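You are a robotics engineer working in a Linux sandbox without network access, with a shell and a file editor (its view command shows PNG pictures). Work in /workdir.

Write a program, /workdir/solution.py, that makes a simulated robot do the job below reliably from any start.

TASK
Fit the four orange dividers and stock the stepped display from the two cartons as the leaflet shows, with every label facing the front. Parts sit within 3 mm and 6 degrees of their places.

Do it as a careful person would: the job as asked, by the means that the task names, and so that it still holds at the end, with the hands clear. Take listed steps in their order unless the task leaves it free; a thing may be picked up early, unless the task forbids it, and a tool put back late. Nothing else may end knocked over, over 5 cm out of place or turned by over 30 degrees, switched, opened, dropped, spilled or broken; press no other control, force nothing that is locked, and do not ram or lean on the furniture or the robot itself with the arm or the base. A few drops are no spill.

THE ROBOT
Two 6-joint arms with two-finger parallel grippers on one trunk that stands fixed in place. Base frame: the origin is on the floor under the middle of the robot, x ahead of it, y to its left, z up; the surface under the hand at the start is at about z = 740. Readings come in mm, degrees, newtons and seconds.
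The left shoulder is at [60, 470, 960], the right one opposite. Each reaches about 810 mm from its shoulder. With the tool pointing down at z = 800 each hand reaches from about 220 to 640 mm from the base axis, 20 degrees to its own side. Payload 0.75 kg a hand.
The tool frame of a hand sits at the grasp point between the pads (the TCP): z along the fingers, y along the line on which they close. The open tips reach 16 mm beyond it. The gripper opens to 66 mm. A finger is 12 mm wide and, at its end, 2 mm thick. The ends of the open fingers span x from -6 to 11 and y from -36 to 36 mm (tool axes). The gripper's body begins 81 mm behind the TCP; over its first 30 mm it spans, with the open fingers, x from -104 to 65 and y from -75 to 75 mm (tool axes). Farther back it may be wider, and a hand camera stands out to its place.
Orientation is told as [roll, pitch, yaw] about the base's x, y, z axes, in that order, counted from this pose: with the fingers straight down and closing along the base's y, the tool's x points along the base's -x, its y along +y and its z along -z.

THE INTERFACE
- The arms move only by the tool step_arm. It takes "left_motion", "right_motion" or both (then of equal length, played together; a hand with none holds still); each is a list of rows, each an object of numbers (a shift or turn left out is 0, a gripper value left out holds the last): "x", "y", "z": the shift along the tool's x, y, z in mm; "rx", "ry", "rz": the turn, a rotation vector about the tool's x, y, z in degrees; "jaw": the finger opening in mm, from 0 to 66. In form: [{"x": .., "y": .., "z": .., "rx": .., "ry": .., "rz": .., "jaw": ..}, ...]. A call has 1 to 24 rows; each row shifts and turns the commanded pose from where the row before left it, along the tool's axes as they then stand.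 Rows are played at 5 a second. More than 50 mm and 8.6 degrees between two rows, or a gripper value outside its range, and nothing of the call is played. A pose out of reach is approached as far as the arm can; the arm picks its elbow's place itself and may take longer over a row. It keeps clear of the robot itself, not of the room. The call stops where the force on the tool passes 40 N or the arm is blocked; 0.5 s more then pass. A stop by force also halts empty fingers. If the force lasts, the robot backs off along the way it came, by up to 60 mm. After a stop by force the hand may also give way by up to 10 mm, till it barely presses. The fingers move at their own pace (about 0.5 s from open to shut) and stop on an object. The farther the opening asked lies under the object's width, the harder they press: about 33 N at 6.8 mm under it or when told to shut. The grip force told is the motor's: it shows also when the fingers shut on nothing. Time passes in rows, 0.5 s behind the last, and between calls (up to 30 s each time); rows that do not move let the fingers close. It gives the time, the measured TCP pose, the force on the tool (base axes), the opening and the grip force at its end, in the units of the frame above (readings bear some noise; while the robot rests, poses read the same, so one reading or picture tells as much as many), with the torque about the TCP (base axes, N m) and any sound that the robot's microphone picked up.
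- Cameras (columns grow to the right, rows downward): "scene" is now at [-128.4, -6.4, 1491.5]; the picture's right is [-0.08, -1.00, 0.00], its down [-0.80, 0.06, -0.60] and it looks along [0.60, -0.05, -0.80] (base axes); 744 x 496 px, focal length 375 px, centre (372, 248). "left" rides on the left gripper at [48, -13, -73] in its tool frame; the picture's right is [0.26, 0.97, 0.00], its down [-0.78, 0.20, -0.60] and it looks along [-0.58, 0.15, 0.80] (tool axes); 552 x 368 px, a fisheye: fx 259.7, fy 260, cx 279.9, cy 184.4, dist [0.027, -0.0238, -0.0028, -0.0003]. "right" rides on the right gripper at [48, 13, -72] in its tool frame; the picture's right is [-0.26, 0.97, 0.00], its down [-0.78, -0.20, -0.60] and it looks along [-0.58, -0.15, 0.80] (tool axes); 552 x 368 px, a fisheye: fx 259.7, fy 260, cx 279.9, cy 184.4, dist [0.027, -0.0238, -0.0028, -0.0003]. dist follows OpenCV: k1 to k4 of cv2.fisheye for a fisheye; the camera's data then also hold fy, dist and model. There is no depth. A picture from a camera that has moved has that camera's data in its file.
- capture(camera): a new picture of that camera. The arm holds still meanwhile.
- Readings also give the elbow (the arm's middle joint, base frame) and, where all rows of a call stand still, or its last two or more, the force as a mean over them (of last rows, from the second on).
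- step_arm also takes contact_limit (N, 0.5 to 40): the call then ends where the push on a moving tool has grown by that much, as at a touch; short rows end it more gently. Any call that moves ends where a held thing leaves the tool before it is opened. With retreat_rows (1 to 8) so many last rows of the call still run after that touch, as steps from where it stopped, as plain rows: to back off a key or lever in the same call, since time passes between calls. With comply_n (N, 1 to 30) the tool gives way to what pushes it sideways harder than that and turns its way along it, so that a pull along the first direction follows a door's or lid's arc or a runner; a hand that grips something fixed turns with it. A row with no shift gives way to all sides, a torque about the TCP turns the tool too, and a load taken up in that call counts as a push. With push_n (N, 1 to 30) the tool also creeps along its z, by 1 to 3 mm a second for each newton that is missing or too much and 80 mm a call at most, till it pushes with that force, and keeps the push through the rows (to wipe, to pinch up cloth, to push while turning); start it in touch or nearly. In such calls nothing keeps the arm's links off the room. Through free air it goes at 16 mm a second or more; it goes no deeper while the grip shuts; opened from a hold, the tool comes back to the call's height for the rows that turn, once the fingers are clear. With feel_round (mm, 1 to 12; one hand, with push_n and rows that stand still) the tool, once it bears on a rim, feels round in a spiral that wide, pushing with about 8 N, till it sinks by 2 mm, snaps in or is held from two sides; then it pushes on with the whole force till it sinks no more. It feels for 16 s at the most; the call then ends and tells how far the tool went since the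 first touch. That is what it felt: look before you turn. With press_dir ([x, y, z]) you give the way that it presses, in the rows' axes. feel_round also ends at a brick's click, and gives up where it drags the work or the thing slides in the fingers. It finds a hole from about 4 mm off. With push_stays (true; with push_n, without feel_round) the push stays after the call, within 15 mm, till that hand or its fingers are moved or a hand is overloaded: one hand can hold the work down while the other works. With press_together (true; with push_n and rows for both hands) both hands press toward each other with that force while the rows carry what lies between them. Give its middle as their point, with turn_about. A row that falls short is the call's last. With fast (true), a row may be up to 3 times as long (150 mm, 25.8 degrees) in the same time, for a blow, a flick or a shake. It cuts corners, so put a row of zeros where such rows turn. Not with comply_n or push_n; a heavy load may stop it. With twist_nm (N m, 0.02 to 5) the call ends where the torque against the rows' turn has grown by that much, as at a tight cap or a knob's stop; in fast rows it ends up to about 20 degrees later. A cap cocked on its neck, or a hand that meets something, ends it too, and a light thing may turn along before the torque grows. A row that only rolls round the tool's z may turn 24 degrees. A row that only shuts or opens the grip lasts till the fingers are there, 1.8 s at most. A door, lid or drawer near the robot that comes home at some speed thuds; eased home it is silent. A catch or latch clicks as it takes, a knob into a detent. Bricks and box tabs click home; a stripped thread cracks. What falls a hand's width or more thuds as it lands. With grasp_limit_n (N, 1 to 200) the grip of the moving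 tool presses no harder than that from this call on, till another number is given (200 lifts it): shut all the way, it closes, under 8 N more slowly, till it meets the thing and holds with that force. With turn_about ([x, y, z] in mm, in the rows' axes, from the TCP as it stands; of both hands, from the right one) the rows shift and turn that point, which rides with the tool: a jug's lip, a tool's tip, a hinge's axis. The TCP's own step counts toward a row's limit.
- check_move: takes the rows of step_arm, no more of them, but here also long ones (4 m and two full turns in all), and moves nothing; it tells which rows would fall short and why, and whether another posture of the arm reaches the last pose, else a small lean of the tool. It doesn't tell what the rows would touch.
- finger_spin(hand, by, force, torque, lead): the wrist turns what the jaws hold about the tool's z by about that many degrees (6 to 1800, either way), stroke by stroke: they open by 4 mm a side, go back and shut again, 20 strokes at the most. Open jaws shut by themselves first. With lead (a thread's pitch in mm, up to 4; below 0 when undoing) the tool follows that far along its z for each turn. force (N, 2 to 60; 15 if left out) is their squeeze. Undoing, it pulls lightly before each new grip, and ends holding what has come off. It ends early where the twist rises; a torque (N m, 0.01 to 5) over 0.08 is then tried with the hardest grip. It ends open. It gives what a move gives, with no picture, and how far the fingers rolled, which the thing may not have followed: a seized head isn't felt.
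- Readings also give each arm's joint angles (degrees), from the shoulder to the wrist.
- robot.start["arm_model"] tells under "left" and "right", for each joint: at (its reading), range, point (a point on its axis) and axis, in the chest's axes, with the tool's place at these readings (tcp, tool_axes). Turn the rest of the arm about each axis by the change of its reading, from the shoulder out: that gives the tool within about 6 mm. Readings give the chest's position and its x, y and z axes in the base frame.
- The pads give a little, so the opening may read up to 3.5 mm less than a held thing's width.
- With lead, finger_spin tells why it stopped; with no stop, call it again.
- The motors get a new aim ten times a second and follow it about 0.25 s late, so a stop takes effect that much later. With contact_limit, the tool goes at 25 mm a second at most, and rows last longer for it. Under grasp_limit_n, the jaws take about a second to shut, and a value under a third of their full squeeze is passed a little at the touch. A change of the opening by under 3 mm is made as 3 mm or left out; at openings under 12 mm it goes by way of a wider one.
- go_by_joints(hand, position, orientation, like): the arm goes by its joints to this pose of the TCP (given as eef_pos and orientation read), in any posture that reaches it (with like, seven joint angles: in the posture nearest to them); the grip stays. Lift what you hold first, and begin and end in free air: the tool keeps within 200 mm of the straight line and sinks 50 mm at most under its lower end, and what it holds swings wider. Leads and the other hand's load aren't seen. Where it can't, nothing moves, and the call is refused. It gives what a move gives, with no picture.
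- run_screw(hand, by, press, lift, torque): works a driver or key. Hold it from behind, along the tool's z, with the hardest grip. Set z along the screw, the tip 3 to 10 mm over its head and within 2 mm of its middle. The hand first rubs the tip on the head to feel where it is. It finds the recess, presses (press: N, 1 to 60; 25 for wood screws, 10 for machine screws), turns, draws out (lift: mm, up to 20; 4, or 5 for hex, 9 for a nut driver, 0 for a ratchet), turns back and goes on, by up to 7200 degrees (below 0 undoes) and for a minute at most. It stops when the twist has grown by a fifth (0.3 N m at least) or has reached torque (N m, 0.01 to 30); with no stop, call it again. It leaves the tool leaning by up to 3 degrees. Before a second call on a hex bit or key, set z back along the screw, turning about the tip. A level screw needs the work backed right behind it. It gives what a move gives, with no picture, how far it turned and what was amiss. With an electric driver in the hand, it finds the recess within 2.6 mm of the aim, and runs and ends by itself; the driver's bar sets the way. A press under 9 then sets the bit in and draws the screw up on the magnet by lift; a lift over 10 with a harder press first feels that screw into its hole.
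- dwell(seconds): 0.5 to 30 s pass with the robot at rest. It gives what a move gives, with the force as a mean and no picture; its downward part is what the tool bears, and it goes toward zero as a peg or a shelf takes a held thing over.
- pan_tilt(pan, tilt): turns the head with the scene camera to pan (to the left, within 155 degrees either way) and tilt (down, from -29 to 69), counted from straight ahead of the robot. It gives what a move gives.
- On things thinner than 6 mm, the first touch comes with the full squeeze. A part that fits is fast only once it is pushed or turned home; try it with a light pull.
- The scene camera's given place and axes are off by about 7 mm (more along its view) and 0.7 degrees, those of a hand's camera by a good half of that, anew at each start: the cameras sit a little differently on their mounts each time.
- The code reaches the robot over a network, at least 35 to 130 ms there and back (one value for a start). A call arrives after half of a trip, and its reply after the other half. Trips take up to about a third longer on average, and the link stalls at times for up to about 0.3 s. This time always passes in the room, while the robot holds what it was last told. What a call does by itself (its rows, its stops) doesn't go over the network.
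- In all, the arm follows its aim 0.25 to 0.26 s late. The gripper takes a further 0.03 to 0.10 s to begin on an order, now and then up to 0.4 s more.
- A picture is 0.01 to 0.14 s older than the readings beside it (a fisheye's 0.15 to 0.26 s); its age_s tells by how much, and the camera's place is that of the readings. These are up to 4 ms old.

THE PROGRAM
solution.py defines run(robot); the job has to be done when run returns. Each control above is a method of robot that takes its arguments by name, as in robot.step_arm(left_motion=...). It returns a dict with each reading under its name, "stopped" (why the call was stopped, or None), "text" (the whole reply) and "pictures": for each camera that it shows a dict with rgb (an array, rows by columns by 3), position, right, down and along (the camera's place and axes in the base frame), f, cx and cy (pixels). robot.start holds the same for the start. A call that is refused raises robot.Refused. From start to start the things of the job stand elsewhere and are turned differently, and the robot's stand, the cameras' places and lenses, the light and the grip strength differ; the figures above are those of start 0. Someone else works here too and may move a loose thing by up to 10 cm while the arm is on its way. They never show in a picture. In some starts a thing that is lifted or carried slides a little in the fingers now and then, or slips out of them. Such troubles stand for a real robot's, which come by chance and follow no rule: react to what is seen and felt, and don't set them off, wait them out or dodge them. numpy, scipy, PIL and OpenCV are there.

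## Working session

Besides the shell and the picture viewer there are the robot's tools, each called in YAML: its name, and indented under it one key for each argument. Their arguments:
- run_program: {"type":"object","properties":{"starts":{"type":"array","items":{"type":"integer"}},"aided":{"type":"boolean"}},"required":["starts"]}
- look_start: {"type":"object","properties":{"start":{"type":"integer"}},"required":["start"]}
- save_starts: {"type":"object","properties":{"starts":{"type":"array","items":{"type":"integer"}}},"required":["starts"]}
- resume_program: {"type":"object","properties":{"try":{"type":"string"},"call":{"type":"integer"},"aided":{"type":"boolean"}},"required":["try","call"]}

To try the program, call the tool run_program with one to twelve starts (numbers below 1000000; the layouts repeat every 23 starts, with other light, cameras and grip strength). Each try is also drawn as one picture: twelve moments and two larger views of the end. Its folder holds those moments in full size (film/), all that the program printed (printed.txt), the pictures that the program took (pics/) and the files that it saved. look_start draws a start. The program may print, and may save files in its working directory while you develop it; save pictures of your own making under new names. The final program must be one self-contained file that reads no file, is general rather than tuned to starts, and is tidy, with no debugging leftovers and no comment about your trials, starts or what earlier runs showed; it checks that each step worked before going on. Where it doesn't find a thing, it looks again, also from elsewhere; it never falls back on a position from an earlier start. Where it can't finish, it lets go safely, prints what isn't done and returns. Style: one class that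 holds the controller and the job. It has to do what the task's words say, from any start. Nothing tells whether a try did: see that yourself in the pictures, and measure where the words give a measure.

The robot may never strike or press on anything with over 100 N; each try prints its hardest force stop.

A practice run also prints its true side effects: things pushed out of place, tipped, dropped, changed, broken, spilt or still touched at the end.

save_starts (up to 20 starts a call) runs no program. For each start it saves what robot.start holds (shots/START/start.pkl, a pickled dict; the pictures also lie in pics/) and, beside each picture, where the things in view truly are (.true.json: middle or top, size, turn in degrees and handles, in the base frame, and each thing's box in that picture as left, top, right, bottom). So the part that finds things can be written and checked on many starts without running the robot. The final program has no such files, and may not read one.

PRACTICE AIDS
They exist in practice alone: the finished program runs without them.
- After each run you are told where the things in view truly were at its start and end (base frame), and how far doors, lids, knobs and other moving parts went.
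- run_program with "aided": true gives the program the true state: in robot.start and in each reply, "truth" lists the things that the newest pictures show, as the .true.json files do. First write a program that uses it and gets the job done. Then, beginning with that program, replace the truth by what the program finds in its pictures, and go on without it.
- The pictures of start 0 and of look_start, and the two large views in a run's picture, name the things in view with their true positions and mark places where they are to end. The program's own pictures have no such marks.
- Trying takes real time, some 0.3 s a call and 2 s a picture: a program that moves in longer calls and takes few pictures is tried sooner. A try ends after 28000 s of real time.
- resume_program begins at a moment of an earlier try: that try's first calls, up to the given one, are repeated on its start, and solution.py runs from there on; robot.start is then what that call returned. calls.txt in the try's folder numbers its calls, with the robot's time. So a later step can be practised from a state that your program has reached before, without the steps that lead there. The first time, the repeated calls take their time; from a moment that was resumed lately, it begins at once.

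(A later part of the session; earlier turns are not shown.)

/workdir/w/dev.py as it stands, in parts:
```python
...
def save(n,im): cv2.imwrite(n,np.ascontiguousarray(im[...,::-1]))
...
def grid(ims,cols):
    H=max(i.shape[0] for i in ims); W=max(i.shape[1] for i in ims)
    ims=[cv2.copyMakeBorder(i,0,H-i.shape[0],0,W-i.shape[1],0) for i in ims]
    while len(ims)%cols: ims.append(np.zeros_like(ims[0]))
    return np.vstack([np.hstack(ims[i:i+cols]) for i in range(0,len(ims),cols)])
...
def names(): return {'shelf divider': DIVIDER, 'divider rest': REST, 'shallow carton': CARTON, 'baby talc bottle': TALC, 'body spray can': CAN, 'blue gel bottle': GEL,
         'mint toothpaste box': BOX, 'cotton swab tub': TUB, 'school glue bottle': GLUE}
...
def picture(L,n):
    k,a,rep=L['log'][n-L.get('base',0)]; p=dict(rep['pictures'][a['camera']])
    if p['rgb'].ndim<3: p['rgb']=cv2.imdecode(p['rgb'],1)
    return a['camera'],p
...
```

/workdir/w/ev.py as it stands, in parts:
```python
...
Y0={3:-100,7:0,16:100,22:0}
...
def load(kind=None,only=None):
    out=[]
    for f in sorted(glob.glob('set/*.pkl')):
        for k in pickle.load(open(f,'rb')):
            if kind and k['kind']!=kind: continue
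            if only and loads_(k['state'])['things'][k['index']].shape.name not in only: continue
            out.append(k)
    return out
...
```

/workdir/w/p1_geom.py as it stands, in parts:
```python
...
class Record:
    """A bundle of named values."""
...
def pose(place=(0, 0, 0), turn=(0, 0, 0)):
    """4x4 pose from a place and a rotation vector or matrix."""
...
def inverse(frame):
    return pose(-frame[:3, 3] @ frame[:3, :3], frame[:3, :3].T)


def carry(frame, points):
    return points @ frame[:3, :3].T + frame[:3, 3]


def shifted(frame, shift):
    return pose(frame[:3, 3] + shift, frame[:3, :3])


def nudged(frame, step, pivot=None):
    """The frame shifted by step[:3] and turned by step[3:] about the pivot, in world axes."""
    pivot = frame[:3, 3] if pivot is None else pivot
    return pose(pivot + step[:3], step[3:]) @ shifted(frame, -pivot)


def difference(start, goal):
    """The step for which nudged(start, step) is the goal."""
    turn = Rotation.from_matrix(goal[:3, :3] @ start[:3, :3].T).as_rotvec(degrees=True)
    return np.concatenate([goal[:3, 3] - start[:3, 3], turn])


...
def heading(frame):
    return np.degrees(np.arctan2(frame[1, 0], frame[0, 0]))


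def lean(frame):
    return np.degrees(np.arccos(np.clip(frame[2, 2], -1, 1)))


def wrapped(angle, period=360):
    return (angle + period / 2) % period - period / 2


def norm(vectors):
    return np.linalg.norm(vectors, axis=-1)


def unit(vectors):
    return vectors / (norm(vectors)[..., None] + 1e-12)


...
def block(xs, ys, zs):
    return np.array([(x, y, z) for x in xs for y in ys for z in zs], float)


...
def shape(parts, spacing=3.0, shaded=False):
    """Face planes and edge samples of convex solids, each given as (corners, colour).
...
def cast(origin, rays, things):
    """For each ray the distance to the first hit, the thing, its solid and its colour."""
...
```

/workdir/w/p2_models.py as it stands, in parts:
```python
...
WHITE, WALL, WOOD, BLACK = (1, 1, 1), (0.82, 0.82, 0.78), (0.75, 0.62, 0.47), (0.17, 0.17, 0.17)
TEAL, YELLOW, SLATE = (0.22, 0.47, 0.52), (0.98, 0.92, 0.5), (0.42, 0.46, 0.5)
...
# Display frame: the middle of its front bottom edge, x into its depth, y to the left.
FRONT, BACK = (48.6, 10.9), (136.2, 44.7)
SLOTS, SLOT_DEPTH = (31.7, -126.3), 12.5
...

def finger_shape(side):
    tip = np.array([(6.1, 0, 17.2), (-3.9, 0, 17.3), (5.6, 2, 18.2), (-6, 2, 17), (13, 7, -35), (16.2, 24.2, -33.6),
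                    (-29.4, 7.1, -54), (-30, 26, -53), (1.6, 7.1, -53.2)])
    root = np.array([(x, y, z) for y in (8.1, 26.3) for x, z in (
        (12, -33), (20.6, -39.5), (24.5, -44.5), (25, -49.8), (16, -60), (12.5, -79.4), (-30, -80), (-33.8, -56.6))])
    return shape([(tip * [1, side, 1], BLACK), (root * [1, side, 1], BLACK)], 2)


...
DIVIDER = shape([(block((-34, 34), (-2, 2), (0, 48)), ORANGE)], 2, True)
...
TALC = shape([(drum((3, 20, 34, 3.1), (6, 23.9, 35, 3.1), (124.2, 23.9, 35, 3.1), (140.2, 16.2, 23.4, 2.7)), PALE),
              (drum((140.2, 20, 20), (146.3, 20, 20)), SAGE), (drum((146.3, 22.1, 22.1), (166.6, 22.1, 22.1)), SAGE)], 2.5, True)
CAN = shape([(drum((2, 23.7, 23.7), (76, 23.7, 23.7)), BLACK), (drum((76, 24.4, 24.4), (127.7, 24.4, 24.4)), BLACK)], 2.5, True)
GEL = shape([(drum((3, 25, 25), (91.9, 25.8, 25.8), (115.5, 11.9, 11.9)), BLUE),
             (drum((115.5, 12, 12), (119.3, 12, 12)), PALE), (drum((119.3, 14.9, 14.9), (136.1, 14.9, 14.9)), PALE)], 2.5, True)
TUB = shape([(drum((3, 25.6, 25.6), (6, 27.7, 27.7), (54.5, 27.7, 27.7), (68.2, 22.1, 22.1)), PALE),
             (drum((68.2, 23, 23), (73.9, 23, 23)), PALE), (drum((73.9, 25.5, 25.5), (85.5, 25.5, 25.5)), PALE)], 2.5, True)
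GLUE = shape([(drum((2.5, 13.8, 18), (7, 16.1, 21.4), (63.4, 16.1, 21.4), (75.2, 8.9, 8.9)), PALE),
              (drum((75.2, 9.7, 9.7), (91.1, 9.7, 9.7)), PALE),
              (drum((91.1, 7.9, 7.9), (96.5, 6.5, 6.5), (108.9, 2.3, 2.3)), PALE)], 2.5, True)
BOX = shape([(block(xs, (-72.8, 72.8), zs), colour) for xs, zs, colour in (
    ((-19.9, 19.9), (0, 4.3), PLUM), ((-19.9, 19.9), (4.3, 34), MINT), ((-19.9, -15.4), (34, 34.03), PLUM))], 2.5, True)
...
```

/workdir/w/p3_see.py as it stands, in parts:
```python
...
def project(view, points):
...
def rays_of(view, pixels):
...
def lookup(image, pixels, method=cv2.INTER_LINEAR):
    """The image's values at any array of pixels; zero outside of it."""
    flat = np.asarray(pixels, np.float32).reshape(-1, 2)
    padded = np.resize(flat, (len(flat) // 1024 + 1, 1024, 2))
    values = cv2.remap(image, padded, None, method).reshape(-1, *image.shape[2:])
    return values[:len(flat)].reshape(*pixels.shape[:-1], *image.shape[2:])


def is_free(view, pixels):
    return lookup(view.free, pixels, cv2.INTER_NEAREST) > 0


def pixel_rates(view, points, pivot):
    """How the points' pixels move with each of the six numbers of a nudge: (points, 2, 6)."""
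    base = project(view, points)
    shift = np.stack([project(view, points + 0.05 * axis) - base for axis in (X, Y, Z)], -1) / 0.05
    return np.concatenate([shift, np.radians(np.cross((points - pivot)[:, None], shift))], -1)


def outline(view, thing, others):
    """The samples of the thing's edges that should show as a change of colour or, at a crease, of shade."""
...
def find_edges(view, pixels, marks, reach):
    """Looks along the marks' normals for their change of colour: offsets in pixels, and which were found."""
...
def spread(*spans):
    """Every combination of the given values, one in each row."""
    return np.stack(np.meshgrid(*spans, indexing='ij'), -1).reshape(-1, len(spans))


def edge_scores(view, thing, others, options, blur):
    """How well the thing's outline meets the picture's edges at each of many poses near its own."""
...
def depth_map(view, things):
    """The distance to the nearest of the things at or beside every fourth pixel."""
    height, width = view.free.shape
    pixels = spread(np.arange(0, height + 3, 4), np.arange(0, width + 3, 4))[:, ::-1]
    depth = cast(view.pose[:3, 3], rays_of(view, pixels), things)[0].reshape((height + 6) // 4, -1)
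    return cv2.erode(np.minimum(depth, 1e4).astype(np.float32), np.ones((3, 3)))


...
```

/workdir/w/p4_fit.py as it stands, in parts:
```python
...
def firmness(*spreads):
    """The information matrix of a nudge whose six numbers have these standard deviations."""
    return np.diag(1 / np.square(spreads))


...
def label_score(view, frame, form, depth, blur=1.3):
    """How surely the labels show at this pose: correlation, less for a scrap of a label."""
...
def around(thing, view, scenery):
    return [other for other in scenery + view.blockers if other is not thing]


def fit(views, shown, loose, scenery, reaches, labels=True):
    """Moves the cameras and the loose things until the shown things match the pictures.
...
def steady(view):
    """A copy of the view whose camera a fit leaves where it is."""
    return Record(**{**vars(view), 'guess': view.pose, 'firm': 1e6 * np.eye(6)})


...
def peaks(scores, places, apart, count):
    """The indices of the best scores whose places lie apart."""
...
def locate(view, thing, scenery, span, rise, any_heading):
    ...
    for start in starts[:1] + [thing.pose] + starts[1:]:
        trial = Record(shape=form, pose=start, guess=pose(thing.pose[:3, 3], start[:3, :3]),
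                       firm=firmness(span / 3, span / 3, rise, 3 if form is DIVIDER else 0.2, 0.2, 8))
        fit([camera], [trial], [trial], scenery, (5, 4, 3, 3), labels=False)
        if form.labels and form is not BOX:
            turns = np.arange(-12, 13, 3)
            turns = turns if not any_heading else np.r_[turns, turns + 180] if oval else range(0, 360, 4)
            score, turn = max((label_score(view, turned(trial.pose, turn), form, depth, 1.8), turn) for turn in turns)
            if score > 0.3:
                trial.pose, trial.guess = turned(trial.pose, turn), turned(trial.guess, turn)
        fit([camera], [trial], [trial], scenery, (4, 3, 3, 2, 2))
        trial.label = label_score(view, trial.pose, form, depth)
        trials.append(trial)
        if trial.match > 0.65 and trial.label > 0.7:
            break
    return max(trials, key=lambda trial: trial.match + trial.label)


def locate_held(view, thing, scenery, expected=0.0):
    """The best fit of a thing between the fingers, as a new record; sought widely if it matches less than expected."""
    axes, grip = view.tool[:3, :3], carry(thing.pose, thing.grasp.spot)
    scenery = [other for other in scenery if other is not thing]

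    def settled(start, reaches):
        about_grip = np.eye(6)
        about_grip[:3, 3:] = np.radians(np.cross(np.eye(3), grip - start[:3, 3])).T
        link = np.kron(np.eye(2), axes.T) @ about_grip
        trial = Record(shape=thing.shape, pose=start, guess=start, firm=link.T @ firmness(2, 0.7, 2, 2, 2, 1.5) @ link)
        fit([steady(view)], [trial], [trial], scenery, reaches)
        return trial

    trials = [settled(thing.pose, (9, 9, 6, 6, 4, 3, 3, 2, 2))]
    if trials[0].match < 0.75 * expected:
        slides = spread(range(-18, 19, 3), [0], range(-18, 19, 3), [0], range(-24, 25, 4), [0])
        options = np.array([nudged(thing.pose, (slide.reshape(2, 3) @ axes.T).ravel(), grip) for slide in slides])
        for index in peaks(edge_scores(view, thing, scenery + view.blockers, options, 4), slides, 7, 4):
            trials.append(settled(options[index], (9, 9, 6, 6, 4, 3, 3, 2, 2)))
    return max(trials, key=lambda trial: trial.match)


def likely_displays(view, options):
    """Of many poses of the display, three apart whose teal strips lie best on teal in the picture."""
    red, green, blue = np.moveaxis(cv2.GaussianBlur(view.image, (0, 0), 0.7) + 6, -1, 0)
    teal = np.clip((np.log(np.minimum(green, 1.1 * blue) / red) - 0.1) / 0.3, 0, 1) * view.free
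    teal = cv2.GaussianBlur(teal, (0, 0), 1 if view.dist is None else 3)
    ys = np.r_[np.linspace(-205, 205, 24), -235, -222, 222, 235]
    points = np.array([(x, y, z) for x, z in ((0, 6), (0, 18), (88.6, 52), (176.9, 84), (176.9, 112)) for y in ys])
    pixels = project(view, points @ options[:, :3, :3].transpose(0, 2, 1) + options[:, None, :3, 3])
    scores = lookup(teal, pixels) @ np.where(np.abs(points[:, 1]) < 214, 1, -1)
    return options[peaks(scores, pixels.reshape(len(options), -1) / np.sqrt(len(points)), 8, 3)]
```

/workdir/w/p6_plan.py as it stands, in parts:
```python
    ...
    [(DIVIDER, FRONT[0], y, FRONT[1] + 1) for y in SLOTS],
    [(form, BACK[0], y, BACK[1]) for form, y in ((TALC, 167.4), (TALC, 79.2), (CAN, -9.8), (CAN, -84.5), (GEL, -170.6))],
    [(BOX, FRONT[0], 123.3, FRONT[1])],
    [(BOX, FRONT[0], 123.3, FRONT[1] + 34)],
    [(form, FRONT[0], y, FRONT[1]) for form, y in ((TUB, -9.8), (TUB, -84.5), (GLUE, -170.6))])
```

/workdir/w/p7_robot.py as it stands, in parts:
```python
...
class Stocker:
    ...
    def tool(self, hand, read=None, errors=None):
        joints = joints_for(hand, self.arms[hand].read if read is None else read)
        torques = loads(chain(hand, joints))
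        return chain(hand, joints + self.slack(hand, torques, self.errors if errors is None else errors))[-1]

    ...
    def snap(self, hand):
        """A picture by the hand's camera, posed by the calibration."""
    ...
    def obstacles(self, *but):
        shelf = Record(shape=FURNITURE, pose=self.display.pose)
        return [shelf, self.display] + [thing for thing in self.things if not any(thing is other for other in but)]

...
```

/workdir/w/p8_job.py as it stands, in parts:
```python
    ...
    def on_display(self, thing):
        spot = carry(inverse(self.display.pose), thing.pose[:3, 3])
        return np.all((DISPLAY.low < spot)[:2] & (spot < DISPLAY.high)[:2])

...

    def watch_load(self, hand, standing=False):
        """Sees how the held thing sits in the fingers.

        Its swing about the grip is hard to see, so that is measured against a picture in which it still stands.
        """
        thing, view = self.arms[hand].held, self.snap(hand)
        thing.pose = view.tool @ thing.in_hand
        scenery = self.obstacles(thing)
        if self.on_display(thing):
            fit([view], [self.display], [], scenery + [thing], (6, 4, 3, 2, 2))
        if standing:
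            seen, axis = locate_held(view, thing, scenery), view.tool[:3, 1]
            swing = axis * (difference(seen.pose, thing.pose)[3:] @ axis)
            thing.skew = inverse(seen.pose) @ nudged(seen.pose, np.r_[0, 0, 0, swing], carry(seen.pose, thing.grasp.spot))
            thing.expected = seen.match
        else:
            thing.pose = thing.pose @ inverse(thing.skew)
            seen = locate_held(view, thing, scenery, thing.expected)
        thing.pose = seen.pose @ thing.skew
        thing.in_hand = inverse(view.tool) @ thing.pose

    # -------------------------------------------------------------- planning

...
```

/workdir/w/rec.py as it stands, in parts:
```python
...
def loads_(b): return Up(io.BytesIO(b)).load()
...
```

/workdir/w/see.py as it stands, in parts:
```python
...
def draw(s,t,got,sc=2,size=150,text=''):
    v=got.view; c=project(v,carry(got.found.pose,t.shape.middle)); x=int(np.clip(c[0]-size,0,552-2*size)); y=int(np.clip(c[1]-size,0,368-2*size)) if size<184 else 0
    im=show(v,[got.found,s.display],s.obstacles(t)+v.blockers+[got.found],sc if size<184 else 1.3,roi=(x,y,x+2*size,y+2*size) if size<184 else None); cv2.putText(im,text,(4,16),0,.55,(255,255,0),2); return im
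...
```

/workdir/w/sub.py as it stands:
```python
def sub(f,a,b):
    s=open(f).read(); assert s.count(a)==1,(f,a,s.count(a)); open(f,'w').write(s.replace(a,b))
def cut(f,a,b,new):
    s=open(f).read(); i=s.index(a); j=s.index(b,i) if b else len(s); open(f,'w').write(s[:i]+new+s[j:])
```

```bash
cd /workdir/w; export OMP_NUM_THREADS=1 OPENBLAS_NUM_THREADS=1
cat > t.py <<'E'
from sub import *
f='p4_fit.py'
sub(f,"            if score > 0.3:\n","            if score > 0.4:\n")
cut(f,"def locate_held(","def likely_displays(",'''def fit_held(view, form, start, grip, scenery, spreads, reaches):
    """The fit of a held thing whose shift and turn about the grip have these spreads: ahead, across the fingers, up."""
    across = view.tool[:3, 1]
    ahead = unit(np.cross(across, start[:3, 2]))
    about_grip = np.eye(6)
    about_grip[:3, 3:] = np.radians(np.cross(np.eye(3), grip - start[:3, 3])).T
    link = np.kron(np.eye(2), [ahead, across, np.cross(ahead, across)]) @ about_grip
    trial = Record(shape=form, pose=start, guess=start, firm=link.T @ firmness(*spreads) @ link)
    fit([steady(view)], [trial], [trial], scenery, reaches)
    return trial


def portrait(view, thing, scenery):
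    """A copy of the thing's shape with the very outline and looks that it has in this picture."""
    form, eye, others = Record(**vars(thing.shape)), view.pose[:3, 3], around(thing, view, scenery)
    marks = outline(view, thing, others)
    if len(marks.index):
        points = carry(thing.pose, form.edge[marks.index])
        offsets, found = find_edges(view, project(view, points), marks, 5)
        rates = np.einsum('nk,nkj->nj', marks.normals, pixel_rates(view, points, eye)[..., :3]) @ thing.pose[:3, :3]
        near = found * np.exp(-norm(form.edge[:, None] - form.edge[marks.index]) ** 2 / 30)
        form.trim = near @ (rates * (offsets / norm(rates) ** 2)[:, None]) / (near.sum(1, keepdims=True) + 0.05)
    height, width = view.free.shape
    pixels = spread(np.arange(0, height, 2.0), np.arange(0, width, 2.0))[:, ::-1]
    rays = rays_of(view, pixels)
    depth, which = cast(eye, rays, [thing] + others)[:2]
    inside = cv2.erode(np.uint8((which == 0) & is_free(view, pixels)).reshape(height // 2, -1), np.ones((7, 7)))
    left, top, wide, high = cv2.boundingRect(inside)
    if wide * high > 150:
        layers = np.c_[carry(inverse(thing.pose), eye + rays * np.minimum(depth, 400)[:, None]),
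                       -rays @ thing.pose[:3, :3] * inside.reshape(-1, 1), lookup(view.grey, pixels)]
        layers = layers.reshape(*inside.shape, 7)[top:top + high, left:left + wide]
        form.labels = [Record(points=layers[..., :3], normals=layers[..., 3:6], ink=layers[..., 6])]
    return form


def locate_held(view, thing, scenery):
    """The best fit of a held thing's portrait, as a new record; it is sought widely unless it sits as it did."""
    form, grip, across = thing.portrait, view.tool[:3, 3], view.tool[:3, 1]
    others = scenery + view.blockers
    depth = depth_map(view, others)

    def settled(start, spreads, reaches):
        trial = fit_held(view, form, start, grip, scenery, spreads, reaches)
        trial.label = label_score(view, trial.pose, form, depth)
        trial.score = trial.match + trial.label
        return trial

    trials = [settled(thing.pose, (0.7, 0.3, 0.7, 0.7, 1, 0.7), (4, 3, 2, 2))]
    if trials[0].label < 0.8:
        shifts = spread(range(-12, 13, 3), range(-21, 7, 3)) @ [unit(np.cross(across, Z)), Z]
        options, scores = [], []
        for swing in range(-100, 101, 5) if thing.shape is DIVIDER else range(-20, 21, 4):
            swung = Record(shape=form, pose=nudged(thing.pose, np.r_[0, 0, 0, swing * across], grip))
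            options += [shifted(swung.pose, shift) for shift in shifts]
            scores += list(edge_scores(view, swung, others, np.array(options[-len(shifts):]), 4))
        options = np.array(options)
        for index in peaks(np.array(scores), (options[:, :3] @ [[30, -30], [0, 0], [0, 0], [1, 1]]).reshape(-1, 6), 8, 4):
            trials.append(settled(options[index], (2, 0.5, 2, 1, 3, 1), (9, 9, 6, 6, 4, 3, 2, 2)))
        trials[0].score += 0.1
    return max(trials, key=lambda trial: trial.score)


''')
f='p8_job.py'
cut(f,"    def watch_load(","    # -------------------------------------------------------------- planning",'''    def watch_load(self, hand):
        """Sees how the held thing sits in the fingers, against a portrait that is taken while it still stands."""
        thing, view = self.arms[hand].held, self.snap(hand)
        thing.pose, scenery = view.tool @ thing.in_hand, self.obstacles(thing)
        if self.on_display(thing):
            fit([view], [self.display], [], scenery + [thing], (6, 4, 3, 2, 2))
        if thing.portrait is None:
            thing.pose = fit_held(view, thing.shape, thing.pose, carry(thing.pose, thing.grasp.spot), scenery,
                                  (0.1, 0.5, 0.1, 1, 0.05, 1 if thing.shape in (BOX, DIVIDER) else 0.1), (9, 6, 6, 4, 3, 3)).pose
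            thing.portrait = portrait(view, thing, scenery)
        else:
            thing.pose = view.pose @ thing.in_view
            thing.pose = locate_held(view, thing, scenery).pose
        thing.in_view, thing.in_hand = inverse(view.pose) @ thing.pose, inverse(view.tool) @ thing.pose

''')
E
python3 t.py
cat > evh.py <<'E'
# sequential replay of held pictures: evh.py names [verbose]
from ev import *
def seqs(only):
    out=[]
    for k in load('held',only):
        if k['args'][0]: out.append([k])
        elif out and out[-1][0]['index']==k['index'] and out[-1][0]['run']==k['run']: out[-1].append(k)
    return out
def go(seq,drawn=None):
    keep=None; res=[]; ims=[]
    for k in seq:
        s=Stocker.__new__(Stocker); vars(s).update(loads_(k['state'])); p=dict(k['pic']); p['rgb']=cv2.imdecode(p['rgb'],1)
        s.robot=Record(capture=lambda camera:{'pictures':{camera:p}}); t=s.things[k['index']]; got=Record(found=Record(match=0,label=0)); a=dev.locate_held
        if keep: t.portrait,t.in_view,t.in_hand=keep
        else: t.portrait=None
        def g(view,*x): got.view=view; got.found=a(view,*x); return got.found
        dev.locate_held=g; t0=time.time(); s.watch_load(k['hand']); dev.locate_held=a
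        moved=difference(keep[1],t.in_view) if keep else np.zeros(6); keep=t.portrait,t.in_view,t.in_hand
        P=t.pose; mid=carry(P,Z*t.shape.high[2]/2); c=[x for x in k['truth'] or [] if names().get(x['name']) is t.shape]
        if not c: continue
        x=min(c,key=lambda x:norm(x['centre']-mid)); start=int(k['run'].split('start')[1]); shelf=bool(s.on_display(t))
        if shelf: D=pose((512.6,Y0[start],740))@inverse(s.display.pose); P=D@P; mid=carry(D,mid)
        res.append(dict(start=start,n=k['n'],name=t.shape.name,first=k is seq[0],shelf=shelf,m=got.found.match,l=got.found.label,lean=lean(P),tilt=x['tilt'],dt=time.time()-t0,moved=moved,
            err=np.r_[x['centre']-mid,wrapped(x['yaw']+90-heading(P),180 if t.shape is CAN else t.shape.period)]))
        if drawn and (start,k['n']) in drawn[0] and k is not seq[0]:
            from see import draw
            ims.append(draw(s,t,got,240/drawn[1],drawn[1],'%d %d m%.2f l%.2f'%(start,k['n'],got.found.match,got.found.label)))
    return ims if drawn else res
if __name__=='__main__':
    if sys.argv[1]=='draw':
        want=eval(sys.argv[2]); ims=[i for q in seqs(None) if any((int(k['run'].split('start')[1]),k['n']) in want for k in q) for i in go(q,(want,int(sys.argv[3])))]; save('a.png',grid(ims,min(3,len(ims)))); sys.exit()
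    with mp.Pool(2) as P: R=[Record(**r) for q in P.map(go,seqs(sys.argv[1].split(',') if sys.argv[1]!='all' else None),2) for r in q]
    for name in sorted({r.name for r in R}):
        G=[r for r in R if r.name==name and r.shelf and not r.first]; bad=[r for r in G if abs(r.lean-r.tilt)>1.5 or norm(r.err[:2])>1.9 or abs(r.err[3])>3]
        good=[r for r in G if r not in bad]; E=np.array([r.err for r in good])
        print('%-10s n %3d bad %2d mean %s sd %s m10/50 %s l10/50 %s t %.1f'%(name,len(G),len(bad),E.mean(0).round(1),E.std(0).round(2),np.percentile([r.m for r in good],[10,50]),np.percentile([r.l for r in good],[10,50]),np.mean([r.dt for r in G])))
        for r in bad[:int(sys.argv[2])]: print('      (%d,%d) m%.2f l%.2f %s lean %.1f/%d moved %s'%(r.start,r.n,r.m,r.l,r.err.round(1),r.lean,r.tilt,r.moved.round(1)))
E
time python3 evh.py all 8
```

```text
can        n  27 bad  4 mean [ 0.2 -0.   2.1  0.5] sd [0.56 0.46 0.47 0.71] m10/50 [0.48 0.57] l10/50 [0.52 0.82] t 0.6
      (22,238) m0.37 l0.42 [-2.3 -1.6  3.5  0.3] lean 1.7/5 moved [ 0.3  0.1  0.2 -0.   0.1  0.1]
      (22,242) m0.36 l0.40 [-3.3 -1.   3.7  0.4] lean 2.6/1 moved [ 0.5  0.1  0.9 -0.3  0.2  0.2]
      (3,805) m0.70 l0.92 [ 0.4 -0.1  2.2  3.5] lean 0.2/0 moved [-0.   0.  -0.1  0.  -0.1  0. ]
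      (3,808) m0.68 l0.97 [0.1 0.2 1.9 4.1] lean 0.2/0 moved [ 0.1 -0.   0.   0.   0.1 -0. ]
divider    n  34 bad  6 mean [ 0.2 -0.2  1.4  0.1] sd [0.93 0.54 0.88 0.23] m10/50 [0.4  0.58] l10/50 [0.  0.5] t 1.3
      (7,86) m0.26 l0.00 [-22.3  -3.8 -29.9   3.2] lean 26.1/87 moved [ -3.6  14.1   2.2 -23.8  -5.2  -3.7]
      (7,175) m0.51 l0.00 [-0.7 -0.9  1.8  0.5] lean 1.0/180 moved [ 0.   0.   0.   0.  -0.3  0.1]
      (7,180) m0.60 l0.00 [-0.2 -0.3  4.3  0.5] lean 5.4/179 moved [ 0.8 -1.2 -3.   5.   1.1  0.9]
      (7,226) m0.59 l0.50 [ 1.8  0.  -3.2  0.8] lean 8.7/1 moved [-1.9  5.2  5.9 -8.7 -2.3 -1.2]
      (7,286) m0.53 l0.33 [-0.3 -0.1  0.1  0.2] lean 3.9/0 moved [-0.7  2.1  4.6 -3.4 -1.  -0.3]
      (7,291) m0.57 l0.34 [-0.7  0.1  0.5  0.6] lean 2.8/1 moved [ 0.2 -0.5  0.   0.8  0.5  0.5]
gel        n  17 bad  0 mean [ 0.4  0.5  2.2 -0.8] sd [0.76 0.77 0.46 0.25] m10/50 [0.46 0.56] l10/50 [0.77 0.82] t 0.8
glue       n  12 bad  1 mean [-0.4 -0.3  1.9 -0.3] sd [0.49 0.93 0.63 0.78] m10/50 [0.62 0.64] l10/50 [0.84 0.85] t 0.4
      (3,1133) m0.63 l0.90 [ 0.3  0.8  1.3 -3.1] lean 0.3/1 moved [ 0.4  0.1  0.  -0.1  0.2  0.2]
talc       n  51 bad 11 mean [ 0.4 -0.4  3.   0.4] sd [0.7  0.81 0.6  0.44] m10/50 [0.59 0.63] l10/50 [0.86 0.92] t 0.3
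      (3,252) m0.57 l0.75 [ 2.3 -0.7  2.3  0.8] lean 0.8/0 moved [-0.1 -0.1 -0.6  0.3 -0.1 -0. ]
      (3,273) m0.32 l0.87 [ 2.3 -0.2  2.1  0.6] lean 1.6/3 moved [ 0.2 -0.1  4.3 -1.5  0.2  0.1]
      (3,347) m0.40 l0.88 [ 3.7  0.9  1.7 -0.2] lean 1.0/3 moved [ 0.1 -0.2  2.  -0.7 -0.1  0.1]
      (3,363) m0.62 l0.91 [ 2.1 -0.8  2.   0.1] lean 0.7/1 moved [ 0.5  0.4 -0.9  0.4 -0.2  0.1]
      (3,374) m0.62 l0.90 [ 1.8 -1.   1.9  0.3] lean 0.1/1 moved [ 0.6  0.1  0.4 -0.2 -0.   0.2]
      (3,398) m0.61 l0.90 [-1.5 -1.6  3.9 -0.2] lean 0.5/1 moved [-0.2  0.   0.9 -0.2  0.1 -0.1]
      (3,458) m0.67 l0.91 [-1.  -1.8  4.3  0.1] lean 1.1/1 moved [ 0.  -0.   0.2  0.   0.1 -0. ]
      (3,644) m0.63 l0.90 [-0.9 -2.   3.6  0.8] lean 0.5/0 moved [-0.2 -0.2 -0.3  0.2  0.1 -0.1]
toothpaste n  46 bad 21 mean [0.2 1.2 2.  0. ] sd [0.42 0.52 0.49 0.21] m10/50 [0.6 0.7] l10/50 [0.91 0.98] t 0.7
      (16,491) m0.61 l0.99 [ 0.4 -1.9  2.  -0. ] lean 0.4/0 moved [ 0.1 -0.   0.   0.  -0.   0. ]
      (16,497) m0.64 l0.99 [ 0.2 -2.2  2.1 -0.5] lean 0.4/0 moved [-0. -0.  0.  0. -0. -0.]
      (16,534) m0.75 l0.99 [0.5 2.2 1.9 0. ] lean 1.7/1 moved [ 0.1  0.   0.  -0.   0.1  0.1]
      (22,574) m0.70 l0.98 [ 0.8 -1.5  1.2 -0. ] lean 0.7/3 moved [-0.  -0.4  0.7  0.1 -0.7 -0.6]
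      (22,580) m0.72 l0.98 [ 0.6 -0.7  1.8 -0.4] lean 0.0/2 moved [-0.3 -0.2  0.1  0.2 -0.5 -0.4]
      (22,596) m0.76 l0.99 [0.3 2.  2.5 0.1] lean 1.9/3 moved [ 0.4 -0.5  0.6 -0.3  1.2  0.9]
      (22,622) m0.74 l0.98 [0.7 1.6 1.7 0.3] lean 1.1/3 moved [ 0.4 -0.6  0.6 -0.6  1.4  1.3]
      (22,650) m0.47 l0.90 [0.7 2.3 2.1 0. ] lean 1.7/5 moved [-0.2 -0.7  1.  -0.6  0.9  1. ]
tub        n  53 bad 10 mean [-0.  -0.   2.   0.4] sd [0.49 0.51 0.4  0.46] m10/50 [0.6  0.65] l10/50 [0.65 0.82] t 0.8
      (22,817) m0.67 l0.87 [  1.2  -0.1   2.1 -11.1] lean 0.3/0 moved [-0.1 -0.   0.1  0.   0.  -0.1]
      (22,822) m0.70 l0.92 [  0.7  -0.2   1.6 -11.8] lean 0.8/1 moved [ 0.   0.3  0.4 -0.4  0.   0. ]
      (22,846) m0.61 l0.91 [ -0.2   0.1   2.4 -10.5] lean 0.2/0 moved [ 0.   0.   0.1 -0.1 -0.   0. ]
      (22,855) m0.64 l0.95 [ -0.1  -0.6   2.  -10.7] lean 0.6/1 moved [ 0.   0.   0.1 -0.1 -0.   0. ]
      (22,897) m0.65 l0.85 [  1.    0.6   1.5 -12.1] lean 1.5/1 moved [ 0.  -0.1 -0.1  0.2  0.   0. ]
      (22,903) m0.63 l0.88 [  0.8   0.5   1.9 -13.1] lean 0.5/0 moved [-0.1 -0.  -0.   0.   0.1 -0.1]
      (22,946) m0.62 l0.88 [  0.5   0.2   2.3 -11.4] lean 0.3/1 moved [-0.1 -0.1 -0.   0.1 -0.  -0.1]
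      (22,950) m0.65 l0.91 [  0.5  -0.2   1.8 -11.6] lean 0.4/0 moved [ 0.  -0.  -0.1  0.1  0.1 -0. ]
real	2m5.940s
user	4m5.948s
sys	0m1.825s
```

```bash
cd /workdir/w; export OMP_NUM_THREADS=1 OPENBLAS_NUM_THREADS=1
cat > t.py <<'E'
from ev import *
for f in sorted(glob.glob('set/*.pkl')):
    K=pickle.load(open(f,'rb')); st=int(f.split('start')[1][:-4]); D={}
    for k in K:
        for t in k['truth'] or []:
            if t['name']=='shelf divider' and t['centre'][0]>530 and t['centre'][2]<812 and t['tilt']<6 and k['n']>330: D.setdefault((t['centre'][0]>600,t['centre'][1]-Y0[st]>0),[]).append(t['centre'])
    print(st,[np.median(v,0)-[0,Y0[st],740] for k,v in sorted(D.items())], loads_(K[-1]['state'])['display'].pose[:3,3])
E
python3 t.py; ls ../start0/pics ../shots/0 ../shots/0/pics; python3 -c "
import json; d=json.load(open('../shots/0/pics/000_scene.true.json')); print({k:(v if k!='things' else v[0]) for k,v in d.items()})"
```

```text
16 [array([ 561., -127.,   36.]), array([561.,  32.,  36.]), array([ 649., -127.,   70.]), array([649.,  32.,  70.])] [513.08  99.02 741.31]
22 [array([ 561., -127.,   36.]), array([561.,  32.,  36.]), array([ 649., -127.,   70.]), array([649.,  31.,  70.])] [511.18  -1.24 740.93]
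3 [array([ 561., -127.,   36.]), array([561.,  32.,  36.]), array([ 649., -127.,   70.]), array([649.,  31.,  70.])] [516.32 -98.05 740.39]
7 [array([ 561., -127.,   36.]), array([561.,  32.,  36.]), array([ 649., -127.,   70.])] [511.74   1.34 741.32]
../shots/0:
pics
start.pkl

../shots/0/pics:
000_left.json
000_left.png
000_left.true.json
000_right.json
000_right.png
000_right.true.json
000_scene.json
000_scene.png
000_scene.true.json

../start0/pics:
000_left.json
000_left.png
000_right.json
000_right.png
000_scene.json
000_scene.png
{'time_s': 0.0, 'things': {'name': 'shelf divider', 'centre': [398.0, 34.0, 772.0], 'size': [4.0, 68.0, 48.0], 'yaw': -83.0, 'tilt': 0, 'foot_top_z': [748.0, 796.0], 'box': [330, 232, 337, 264]}}
```

View /workdir/start0/pics/000_scene.png

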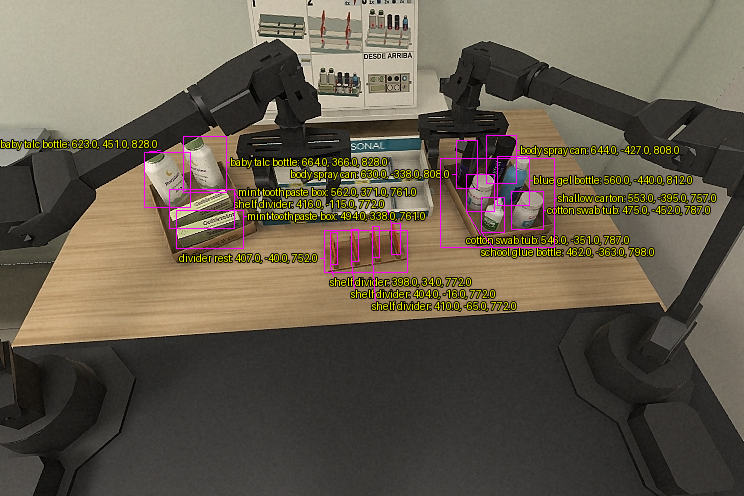

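```bash
cd /workdir/w; cat leaf.py leaf2.py; ls ../runs; ls ../runs/005_start20/pics | sed -n '85,125p' | grep png | tr '\n' ' '
```

```text
from geo import *
out=[]
for n,uv in (('096',(552-272,368-262)),('101',(552-300,368-252)),('105',(552-280,368-205))):
    c=load(f'../runs/005_start20/pics/{n}_right')
    im=virt(c,uv,f=1300,W=1400,H=700)
    im=np.clip(im*2.2,0,255).astype(np.uint8)
    save(f'lv{n}.png',im)
import cv2,numpy as np
from scipy.optimize import least_squares
from scipy.ndimage import map_coordinates, gaussian_filter
np.set_printoptions(suppress=True,precision=2,linewidth=160)
ims={n:cv2.imread(f'lv{n}.png').astype(np.float32) for n in('096','101','105')}
src=np.float32([(0,222.5),(0,-222.5),(10,31.73),(174.9,31.73),(10,-126.38),(174.9,-126.38),(10,212),(10,-212)])
dst=np.float32([(142,555),(1218,597),(589,545),(610,175),(975,558),(972,180),(168,535),(1192,571)])
H=cv2.findHomography(src,dst)[0]
S=3; W,Hh=1560,660
A=np.array([[0,-1/S,205],[-1/S,0,260],[0,0,1.]])  # px -> display
def rect(im,H): return cv2.warpPerspective(im,H@A,(W,Hh),flags=cv2.INTER_CUBIC|cv2.WARP_INVERSE_MAP)
r0=rect(ims['096'],H); R={'096':r0}
sift=cv2.SIFT_create()
g=lambda a:cv2.cvtColor(np.clip(a,0,255).astype(np.uint8),cv2.COLOR_BGR2GRAY)
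k0,d0=sift.detectAndCompute(g(r0),None)
for n in('101','105'):
    k,d=sift.detectAndCompute(g(ims[n]),None); m=[a for a,b in cv2.BFMatcher().knnMatch(d0,d,k=2) if a.distance<.8*b.distance]
    M,inl=cv2.findHomography(np.float32([k0[a.queryIdx].pt for a in m]),np.float32([k[a.trainIdx].pt for a in m]),cv2.RANSAC,4); print(n,inl.sum())
    mask=np.zeros((Hh,W),np.uint8); mask[190:630,330:1300]=255; mask[330:630,330:1300]=255
    hp=lambda a:(lambda x:x-cv2.GaussianBlur(x,(0,0),15))(cv2.GaussianBlur(np.log(a.mean(2)+20),(0,0),1.5))
    r=cv2.warpPerspective(ims[n],M,(W,Hh),flags=cv2.INTER_CUBIC|cv2.WARP_INVERSE_MAP)
    R[n]=r
cv2.imwrite('a.png',cv2.resize(np.vstack(list(R.values())),None,fx=.7,fy=.7,interpolation=cv2.INTER_AREA))
def samp(im,P):
    u=(260-P[...,1])*S; v=(205-P[...,0])*S
    return map_coordinates(im,[v,u],order=1)
for n,r in R.items():
    L=gaussian_filter(np.log(r.mean(2).clip(1)+10),1.2)
    def line(axis,c,lo,hi,rng=4):
        t=np.linspace(lo,hi,60); s=np.arange(-rng,rng,.1)
        P=np.zeros((len(s),60,2)); P[...,axis]=c+s[:,None]; P[...,1-axis]=t
        pr=samp(L,P).mean(1); return c+s[pr.argmin()]
    def sym(axis,c,lo,hi,w):
        t=np.linspace(lo,hi,60); s=np.arange(0,w,.25); best=[]
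        for o in np.arange(-4,4,.05):
            P=np.zeros((2,len(s),60,2)); P[0,...,axis]=c+o+s[:,None]; P[1,...,axis]=c+o-s[:,None]; P[...,1-axis]=t
            pr=np.diff(samp(L,P).mean(2),axis=1); best.append((((pr[0]-pr[1])**2).sum(),c+o))
        return min(best)[1]
    def centre(c,ax,ay):
        a=np.radians(np.arange(0,180,4))[:,None]; s=np.arange(.8,1.2,.02)
        D=np.stack([np.cos(a)*ax*s,np.sin(a)*ay*s],-1)
        f=lambda c:(np.diff(samp(L,c+D),axis=1)-np.diff(samp(L,c-D),axis=1)).ravel()
        return least_squares(f,c,diff_step=1e-3,loss='soft_l1',f_scale=.02).x
    print(n)
    for tier,(lo,hi) in(('front',(20,78)),('back',(107,160))):
        print(' ',tier,'walls/slots',np.array([line(1,222.5,lo,hi),line(1,212,lo,hi),sym(1,31.7,lo,hi,10),sym(1,-126.4,lo,hi,10),line(1,-212,lo,hi),line(1,-222.5,lo,hi)]))
    for lo,hi in((50,160),(-110,15),(-200,-140)): print('  x lines',lo,np.array([line(0,c,lo,hi) for c in(0,10,87.6,97.6,174.9,185.5)]))
    print('  box',np.array([line(1,195,35,62),line(1,51,35,62),line(0,29,60,180),line(0,69,60,180)]))
    for nm,c,ax,ay in(('talc1',(136,167),21,21),('talc1o',(136,167),23,34),('talc2',(136,81),21,21),('talc2o',(136,81),23,34),('can1',(136,-9),24,24),('can2',(136,-84),24,24),('gel',(136,-170),26,26),('gelcap',(136,-170),14,14),('tub1',(49,-10),27,27),('tub2',(49,-84),27,27),('glue',(49,-170),16,21),('gluecap',(49,-170),10,10)):
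        print('  ',nm,centre(np.array(c,float),ax,ay))
002_start1
004_start0
005_start20
006_start10
007_start0
008_start14
008_start5
009_start14
009_start5
010_start0
011_start0
012_start0
013_start0
014_start0
015_start1
015_start12
015_start16
015_start19
015_start2
015_start22
015_start3
015_start4
015_start7
015_start9
016_start16
016_start22
016_start3
016_start7
017_start16
017_start22
017_start3
017_start7
018_start3
188_left.png 
```

View /workdir/w/lv101.png

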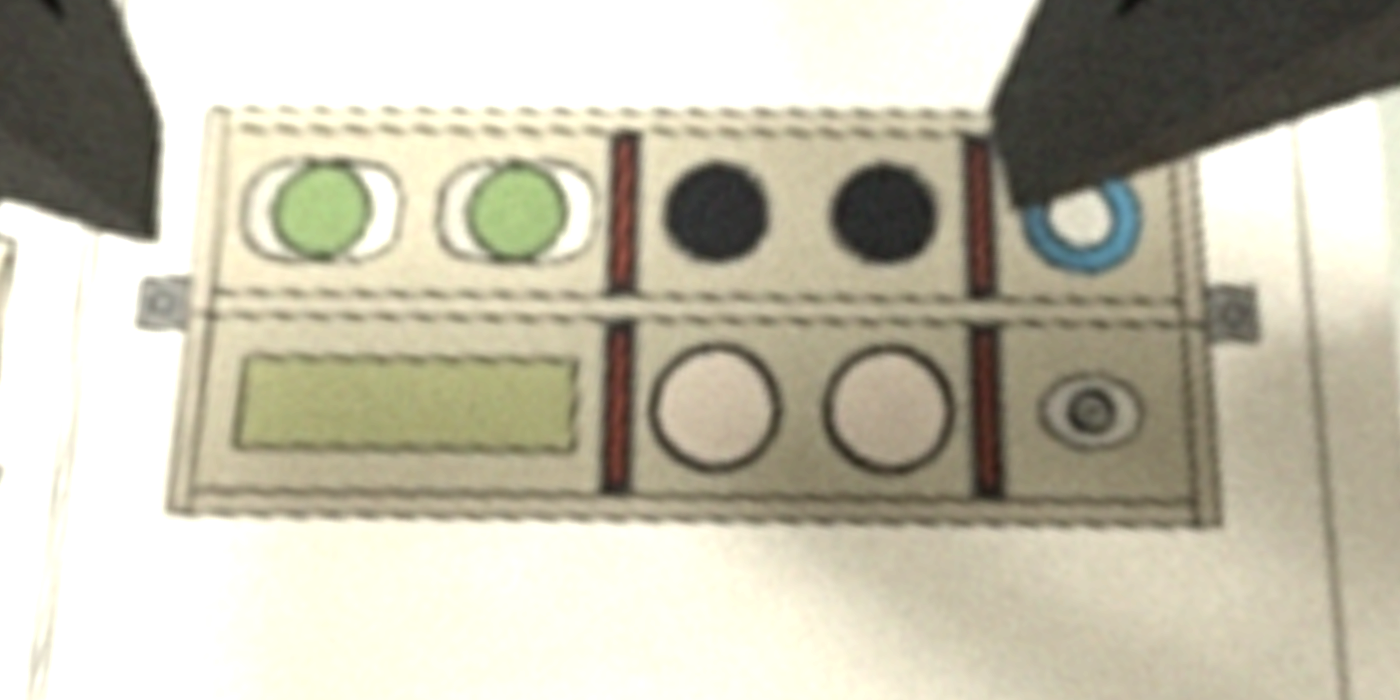

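```bash
cd /workdir/w; python3 leaf2.py
```

```text
101 62
105 30
096
  front walls/slots [ 222.3   213.6    31.85 -126.05 -212.   -220.7 ]
  back walls/slots [ 222.   213.3   31.8 -126.  -212.  -220.7]
  x lines 50 [  1.   10.   87.7  98.3 175.7 185. ]
  x lines -110 [  1.3  10.3  87.7  98.3 175.6 184.7]
  x lines -200 [  1.6  10.3  87.7  98.3 175.3 184.6]
  box [195.6  51.   29.4  68.6]
   talc1 [137.23 167.57]
   talc1o [137.05 167.02]
   talc2 [137.    79.59]
   talc2o [136.96  79.16]
   can1 [137.42  -9.45]
   can2 [137.51 -83.83]
   gel [ 136.67 -171.04]
   gelcap [ 136.92 -170.46]
   tub1 [ 48.93 -10.06]
   tub2 [ 48.96 -84.55]
   glue [  48.92 -170.96]
   gluecap [  49.02 -170.89]
101
  front walls/slots [ 221.   212.7   32.  -125.3 -211.  -219.7]
  back walls/slots [ 222.    213.     31.3  -126.95 -213.   -222.  ]
  x lines 50 [  1.7  10.4  87.4  98.  176.  185.3]
  x lines -110 [  2.3  11.   87.7  98.3 176.  185.3]
  x lines -200 [  2.7  11.4  88.   98.6 170.9 181.5]
  box [195.3  51.6  29.7  68.3]
   talc1 [136.66 167.26]
   talc1o [136.62 166.71]
   talc2 [136.78  79.2 ]
   talc2o [136.8   78.74]
   can1 [137.48 -10.2 ]
   can2 [137.77 -85.15]
   gel [ 137.53 -171.98]
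   gelcap [ 137.27 -171.38]
   tub1 [49.09 -9.79]
   tub2 [ 49.38 -83.89]
   glue [  49.48 -170.09]
   gluecap [  49.51 -169.94]
105
  front walls/slots [ 222.4   208.     31.8  -125.95 -212.   -221.  ]
  back walls/slots [ 226.4  215.9   31.5 -125.9 -216.  -226.5]
  x lines 50 [  1.3  10.   88.   98.7 176.3 185.3]
  x lines -110 [  1.3  10.3  88.3  98.7 176.  185.3]
  x lines -200 [  1.4  10.3  88.3  98.3 176.  185. ]
  box [194.   52.3  29.7  69. ]
   talc1 [137.56 167.01]
   talc1o [137.5  166.31]
   talc2 [137.75  79.31]
   talc2o [137.7   78.76]
   can1 [137.98  -9.75]
   can2 [137.93 -83.83]
   gel [ 137.64 -169.54]
   gelcap [ 137.77 -169.97]
   tub1 [49.21 -9.99]
   tub2 [ 49.14 -84.45]
   glue [  48.93 -170.87]
   gluecap [  47.52 -167.25][ WARN:0@0.922] global loadsave.cpp:1063 imwrite_ Unsupported depth image for selected encoder is fallbacked to CV_8U.
```

```bash
cd /workdir/w; export OMP_NUM_THREADS=1 OPENBLAS_NUM_THREADS=1
cat > t.py <<'E'
from sub import *
f='p2_models.py'
cut(f,"FRONT, BACK = ","def finger_shape",'''FRONT, BACK = (48.8, 11), (136.8, 45)
SLOTS, SLOT_DEPTH = (31.6, -126.9), 12.5
BACK_LIP = (97.4, 58.4)


def display_shape():
    inner = (-213.6, 213.6)
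    parts = [(block(xs, inner, (0, top)), WHITE) for xs, top in (
        ((0, 9.4), 24.5), ((9.4, 88), FRONT[1]), ((88, BACK_LIP[0]), BACK_LIP[1]),
        ((BACK_LIP[0], 175.8), BACK[1]), ((175.8, 185.4), 118.6))]
    for ys in ((213.6, 223.2), (-223.2, -213.6)):
        parts += [(block((0, 88), ys, (0, 38.7)), WHITE), (block((88, 185.4), ys, (0, 72.8)), WHITE)]
    for x, low, high, inset in ((0, -0.8, 24.5, 2.6), (88, 45.2, 58.4, 0.9), (175.8, 77.9, 118.6, 0)):
        parts.append((block((x - 0.05, x), inner, (low, high)), TEAL))
        for y in (123.9, -47, -171.1) if inset else ():
            parts.append((block((x - 0.1, x - 0.05), (y - 19.2, y + 19.2), (low + inset, high - inset)), YELLOW))
    for y in SLOTS:
        for (x, floor), top in ((FRONT, 24.1), (BACK, 58.3)):
            parts.append((block((x - 38.75, x + 38.75), (y - 6.5, y + 6.5), (floor, top)), SLATE))
            parts.append((block((x - 35.9, x + 35.9), (y - 3.9, y + 3.9), (top, top + 0.03)), BLACK))
    return shape(parts, 4)


''')
f='p6_plan.py'
sub(f,"((TALC, 167.4), (TALC, 79.2), (CAN, -9.8), (CAN, -84.5), (GEL, -170.6))","((TALC, 167.8), (TALC, 79.5), (CAN, -10), (CAN, -85.1), (GEL, -171.4))")
sub(f,"(BOX, FRONT[0], 123.3, FRONT[1])]","(BOX, FRONT[0], 123.6, FRONT[1])]")
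sub(f,"(BOX, FRONT[0], 123.3, FRONT[1] + 34)","(BOX, FRONT[0], 123.6, FRONT[1] + 34)")
sub(f,"((TUB, -9.8), (TUB, -84.5), (GLUE, -170.6))","((TUB, -10), (TUB, -85.1), (GLUE, -171.4))")
sub('ev.py',"512.6","512.2"); sub('evh.py',"512.6","512.2")
sub('p4_fit.py',"(0.7, 0.3, 0.7, 0.7, 1, 0.7), (4, 3, 2, 2))]","(1.5, 0.5, 1.5, 1.5, 3, 1.2), (5, 4, 3, 2, 2))]")
E
python3 t.py; time python3 evh.py all 4
```

```text
can        n  27 bad  4 mean [0.3 0.1 1.5 0.5] sd [0.52 0.41 0.43 0.72] m10/50 [0.5  0.58] l10/50 [0.52 0.82] t 0.7
      (22,238) m0.36 l0.42 [-2.3 -1.8  2.7  0.2] lean 1.3/5 moved [ 0.6  0.2  0.5 -0.1  0.2  0.2]
      (22,242) m0.43 l0.41 [-3.8 -1.4  2.8  0.2] lean 3.6/1 moved [ 0.9  0.2  2.1 -0.9  0.5  0.4]
      (3,805) m0.68 l0.92 [0.6 0.3 2.2 3.6] lean 0.1/0 moved [-0.   0.  -0.1  0.  -0.1  0. ]
      (3,808) m0.68 l0.97 [0.3 0.7 1.9 4.1] lean 0.2/0 moved [ 0.1  0.   0.1 -0.   0.1 -0. ]
divider    n  34 bad  6 mean [0.4 0.  0.9 0.1] sd [0.75 0.4  0.97 0.23] m10/50 [0.44 0.61] l10/50 [0.14 0.51] t 1.3
      (7,86) m0.27 l0.00 [-22.2  -3.7 -30.3   3.1] lean 26.4/87 moved [ -3.6  14.3   2.3 -24.1  -5.2  -3.6]
      (7,175) m0.54 l0.00 [-0.8 -0.8  0.8  0.6] lean 1.3/180 moved [-0.1  0.6  0.6 -0.4 -0.5  0.4]
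      (7,180) m0.56 l0.00 [-0.8 -0.4  1.3  0.7] lean 2.0/179 moved [0.2 0.3 0.  0.3 0.  0.5]
      (7,226) m0.59 l0.50 [ 2.4  0.1 -3.5  0.8] lean 8.7/1 moved [-1.9  5.2  5.9 -8.7 -2.2 -1.2]
gel        n  17 bad  0 mean [ 0.6  0.3  2.  -0.8] sd [0.77 0.48 0.48 0.26] m10/50 [0.45 0.52] l10/50 [0.77 0.83] t 0.8
glue       n  12 bad  1 mean [-0.1 -0.2  1.5 -0.2] sd [0.41 0.27 0.45 0.83] m10/50 [0.63 0.65] l10/50 [0.84 0.86] t 0.4
      (3,1133) m0.62 l0.90 [ 1.2  1.3  0.6 -3.4] lean 0.8/1 moved [ 0.5  0.1  0.1 -0.1  0.4  0.1]
talc       n  51 bad 18 mean [ 0.3 -0.2  2.7  0.4] sd [0.62 0.71 0.64 0.44] m10/50 [0.49 0.62] l10/50 [0.86 0.9 ] t 0.3
      (22,467) m0.72 l0.96 [ 1.4 -1.3  2.6  0.6] lean 1.0/1 moved [ 0.   0.1  0.4 -0.2 -0.   0. ]
      (22,478) m0.70 l0.96 [ 1.6 -1.1  2.5  0.8] lean 0.3/0 moved [-0.   0.2  0.4 -0.2  0.1 -0.1]
      (3,252) m0.59 l0.75 [ 2.2 -0.7  1.8  0.8] lean 0.7/0 moved [-0.1 -0.2 -0.6  0.3 -0.  -0. ]
      (3,331) m0.47 l0.85 [ 1.9 -0.5  3.4  0.9] lean 1.0/1 moved [ 0.1  0.4 -1.8  0.6 -0.4 -0.1]
toothpaste n  46 bad 23 mean [ 0.3  1.2  2.1 -0.1] sd [0.38 0.48 0.64 0.22] m10/50 [0.57 0.7 ] l10/50 [0.77 0.98] t 0.6
      (16,491) m0.61 l0.99 [ 1.1 -1.7  2.7 -0. ] lean 0.4/0 moved [ 0.1 -0.   0.   0.  -0.   0. ]
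      (16,497) m0.64 l0.99 [ 0.9 -2.2  2.7 -0.5] lean 0.4/0 moved [-0. -0.  0.  0. -0. -0.]
      (16,534) m0.75 l0.99 [ 0.5  2.2  1.8 -0. ] lean 1.1/1 moved [ 0.1  0.   0.1 -0.1  0.1  0.1]
      (22,574) m0.70 l0.98 [ 1.  -1.1  1.2 -0. ] lean 1.3/3 moved [-0.4 -0.6  0.7  0.3 -1.3 -1.1]
tub        n  53 bad 10 mean [0.3 0.1 1.8 0.4] sd [0.48 0.42 0.35 0.47] m10/50 [0.61 0.65] l10/50 [0.65 0.82] t 0.8
      (22,817) m0.66 l0.87 [  0.9   0.1   2.  -11.1] lean 0.6/0 moved [-0.  -0.   0.1  0.   0.1 -0.1]
      (22,822) m0.70 l0.92 [  0.4   0.    1.6 -11.8] lean 0.9/1 moved [ 0.1  0.3  0.4 -0.4  0.   0.1]
      (22,846) m0.62 l0.91 [ -0.    0.2   2.2 -10.6] lean 0.4/0 moved [ 0.  0.  0. -0. -0.  0.]
      (22,855) m0.67 l0.95 [  0.1  -0.5   1.9 -10.7] lean 0.9/1 moved [-0.   0.   0.  -0.1 -0.  -0. ]
real	2m7.024s
user	4m8.302s
sys	0m1.854s
```

```bash
cd /workdir/w; export OMP_NUM_THREADS=1 OPENBLAS_NUM_THREADS=1; python3 evh.py draw "[(22,238),(7,86),(7,226),(3,252),(16,534),(22,650)]" 184
```

```text
(no output)
```

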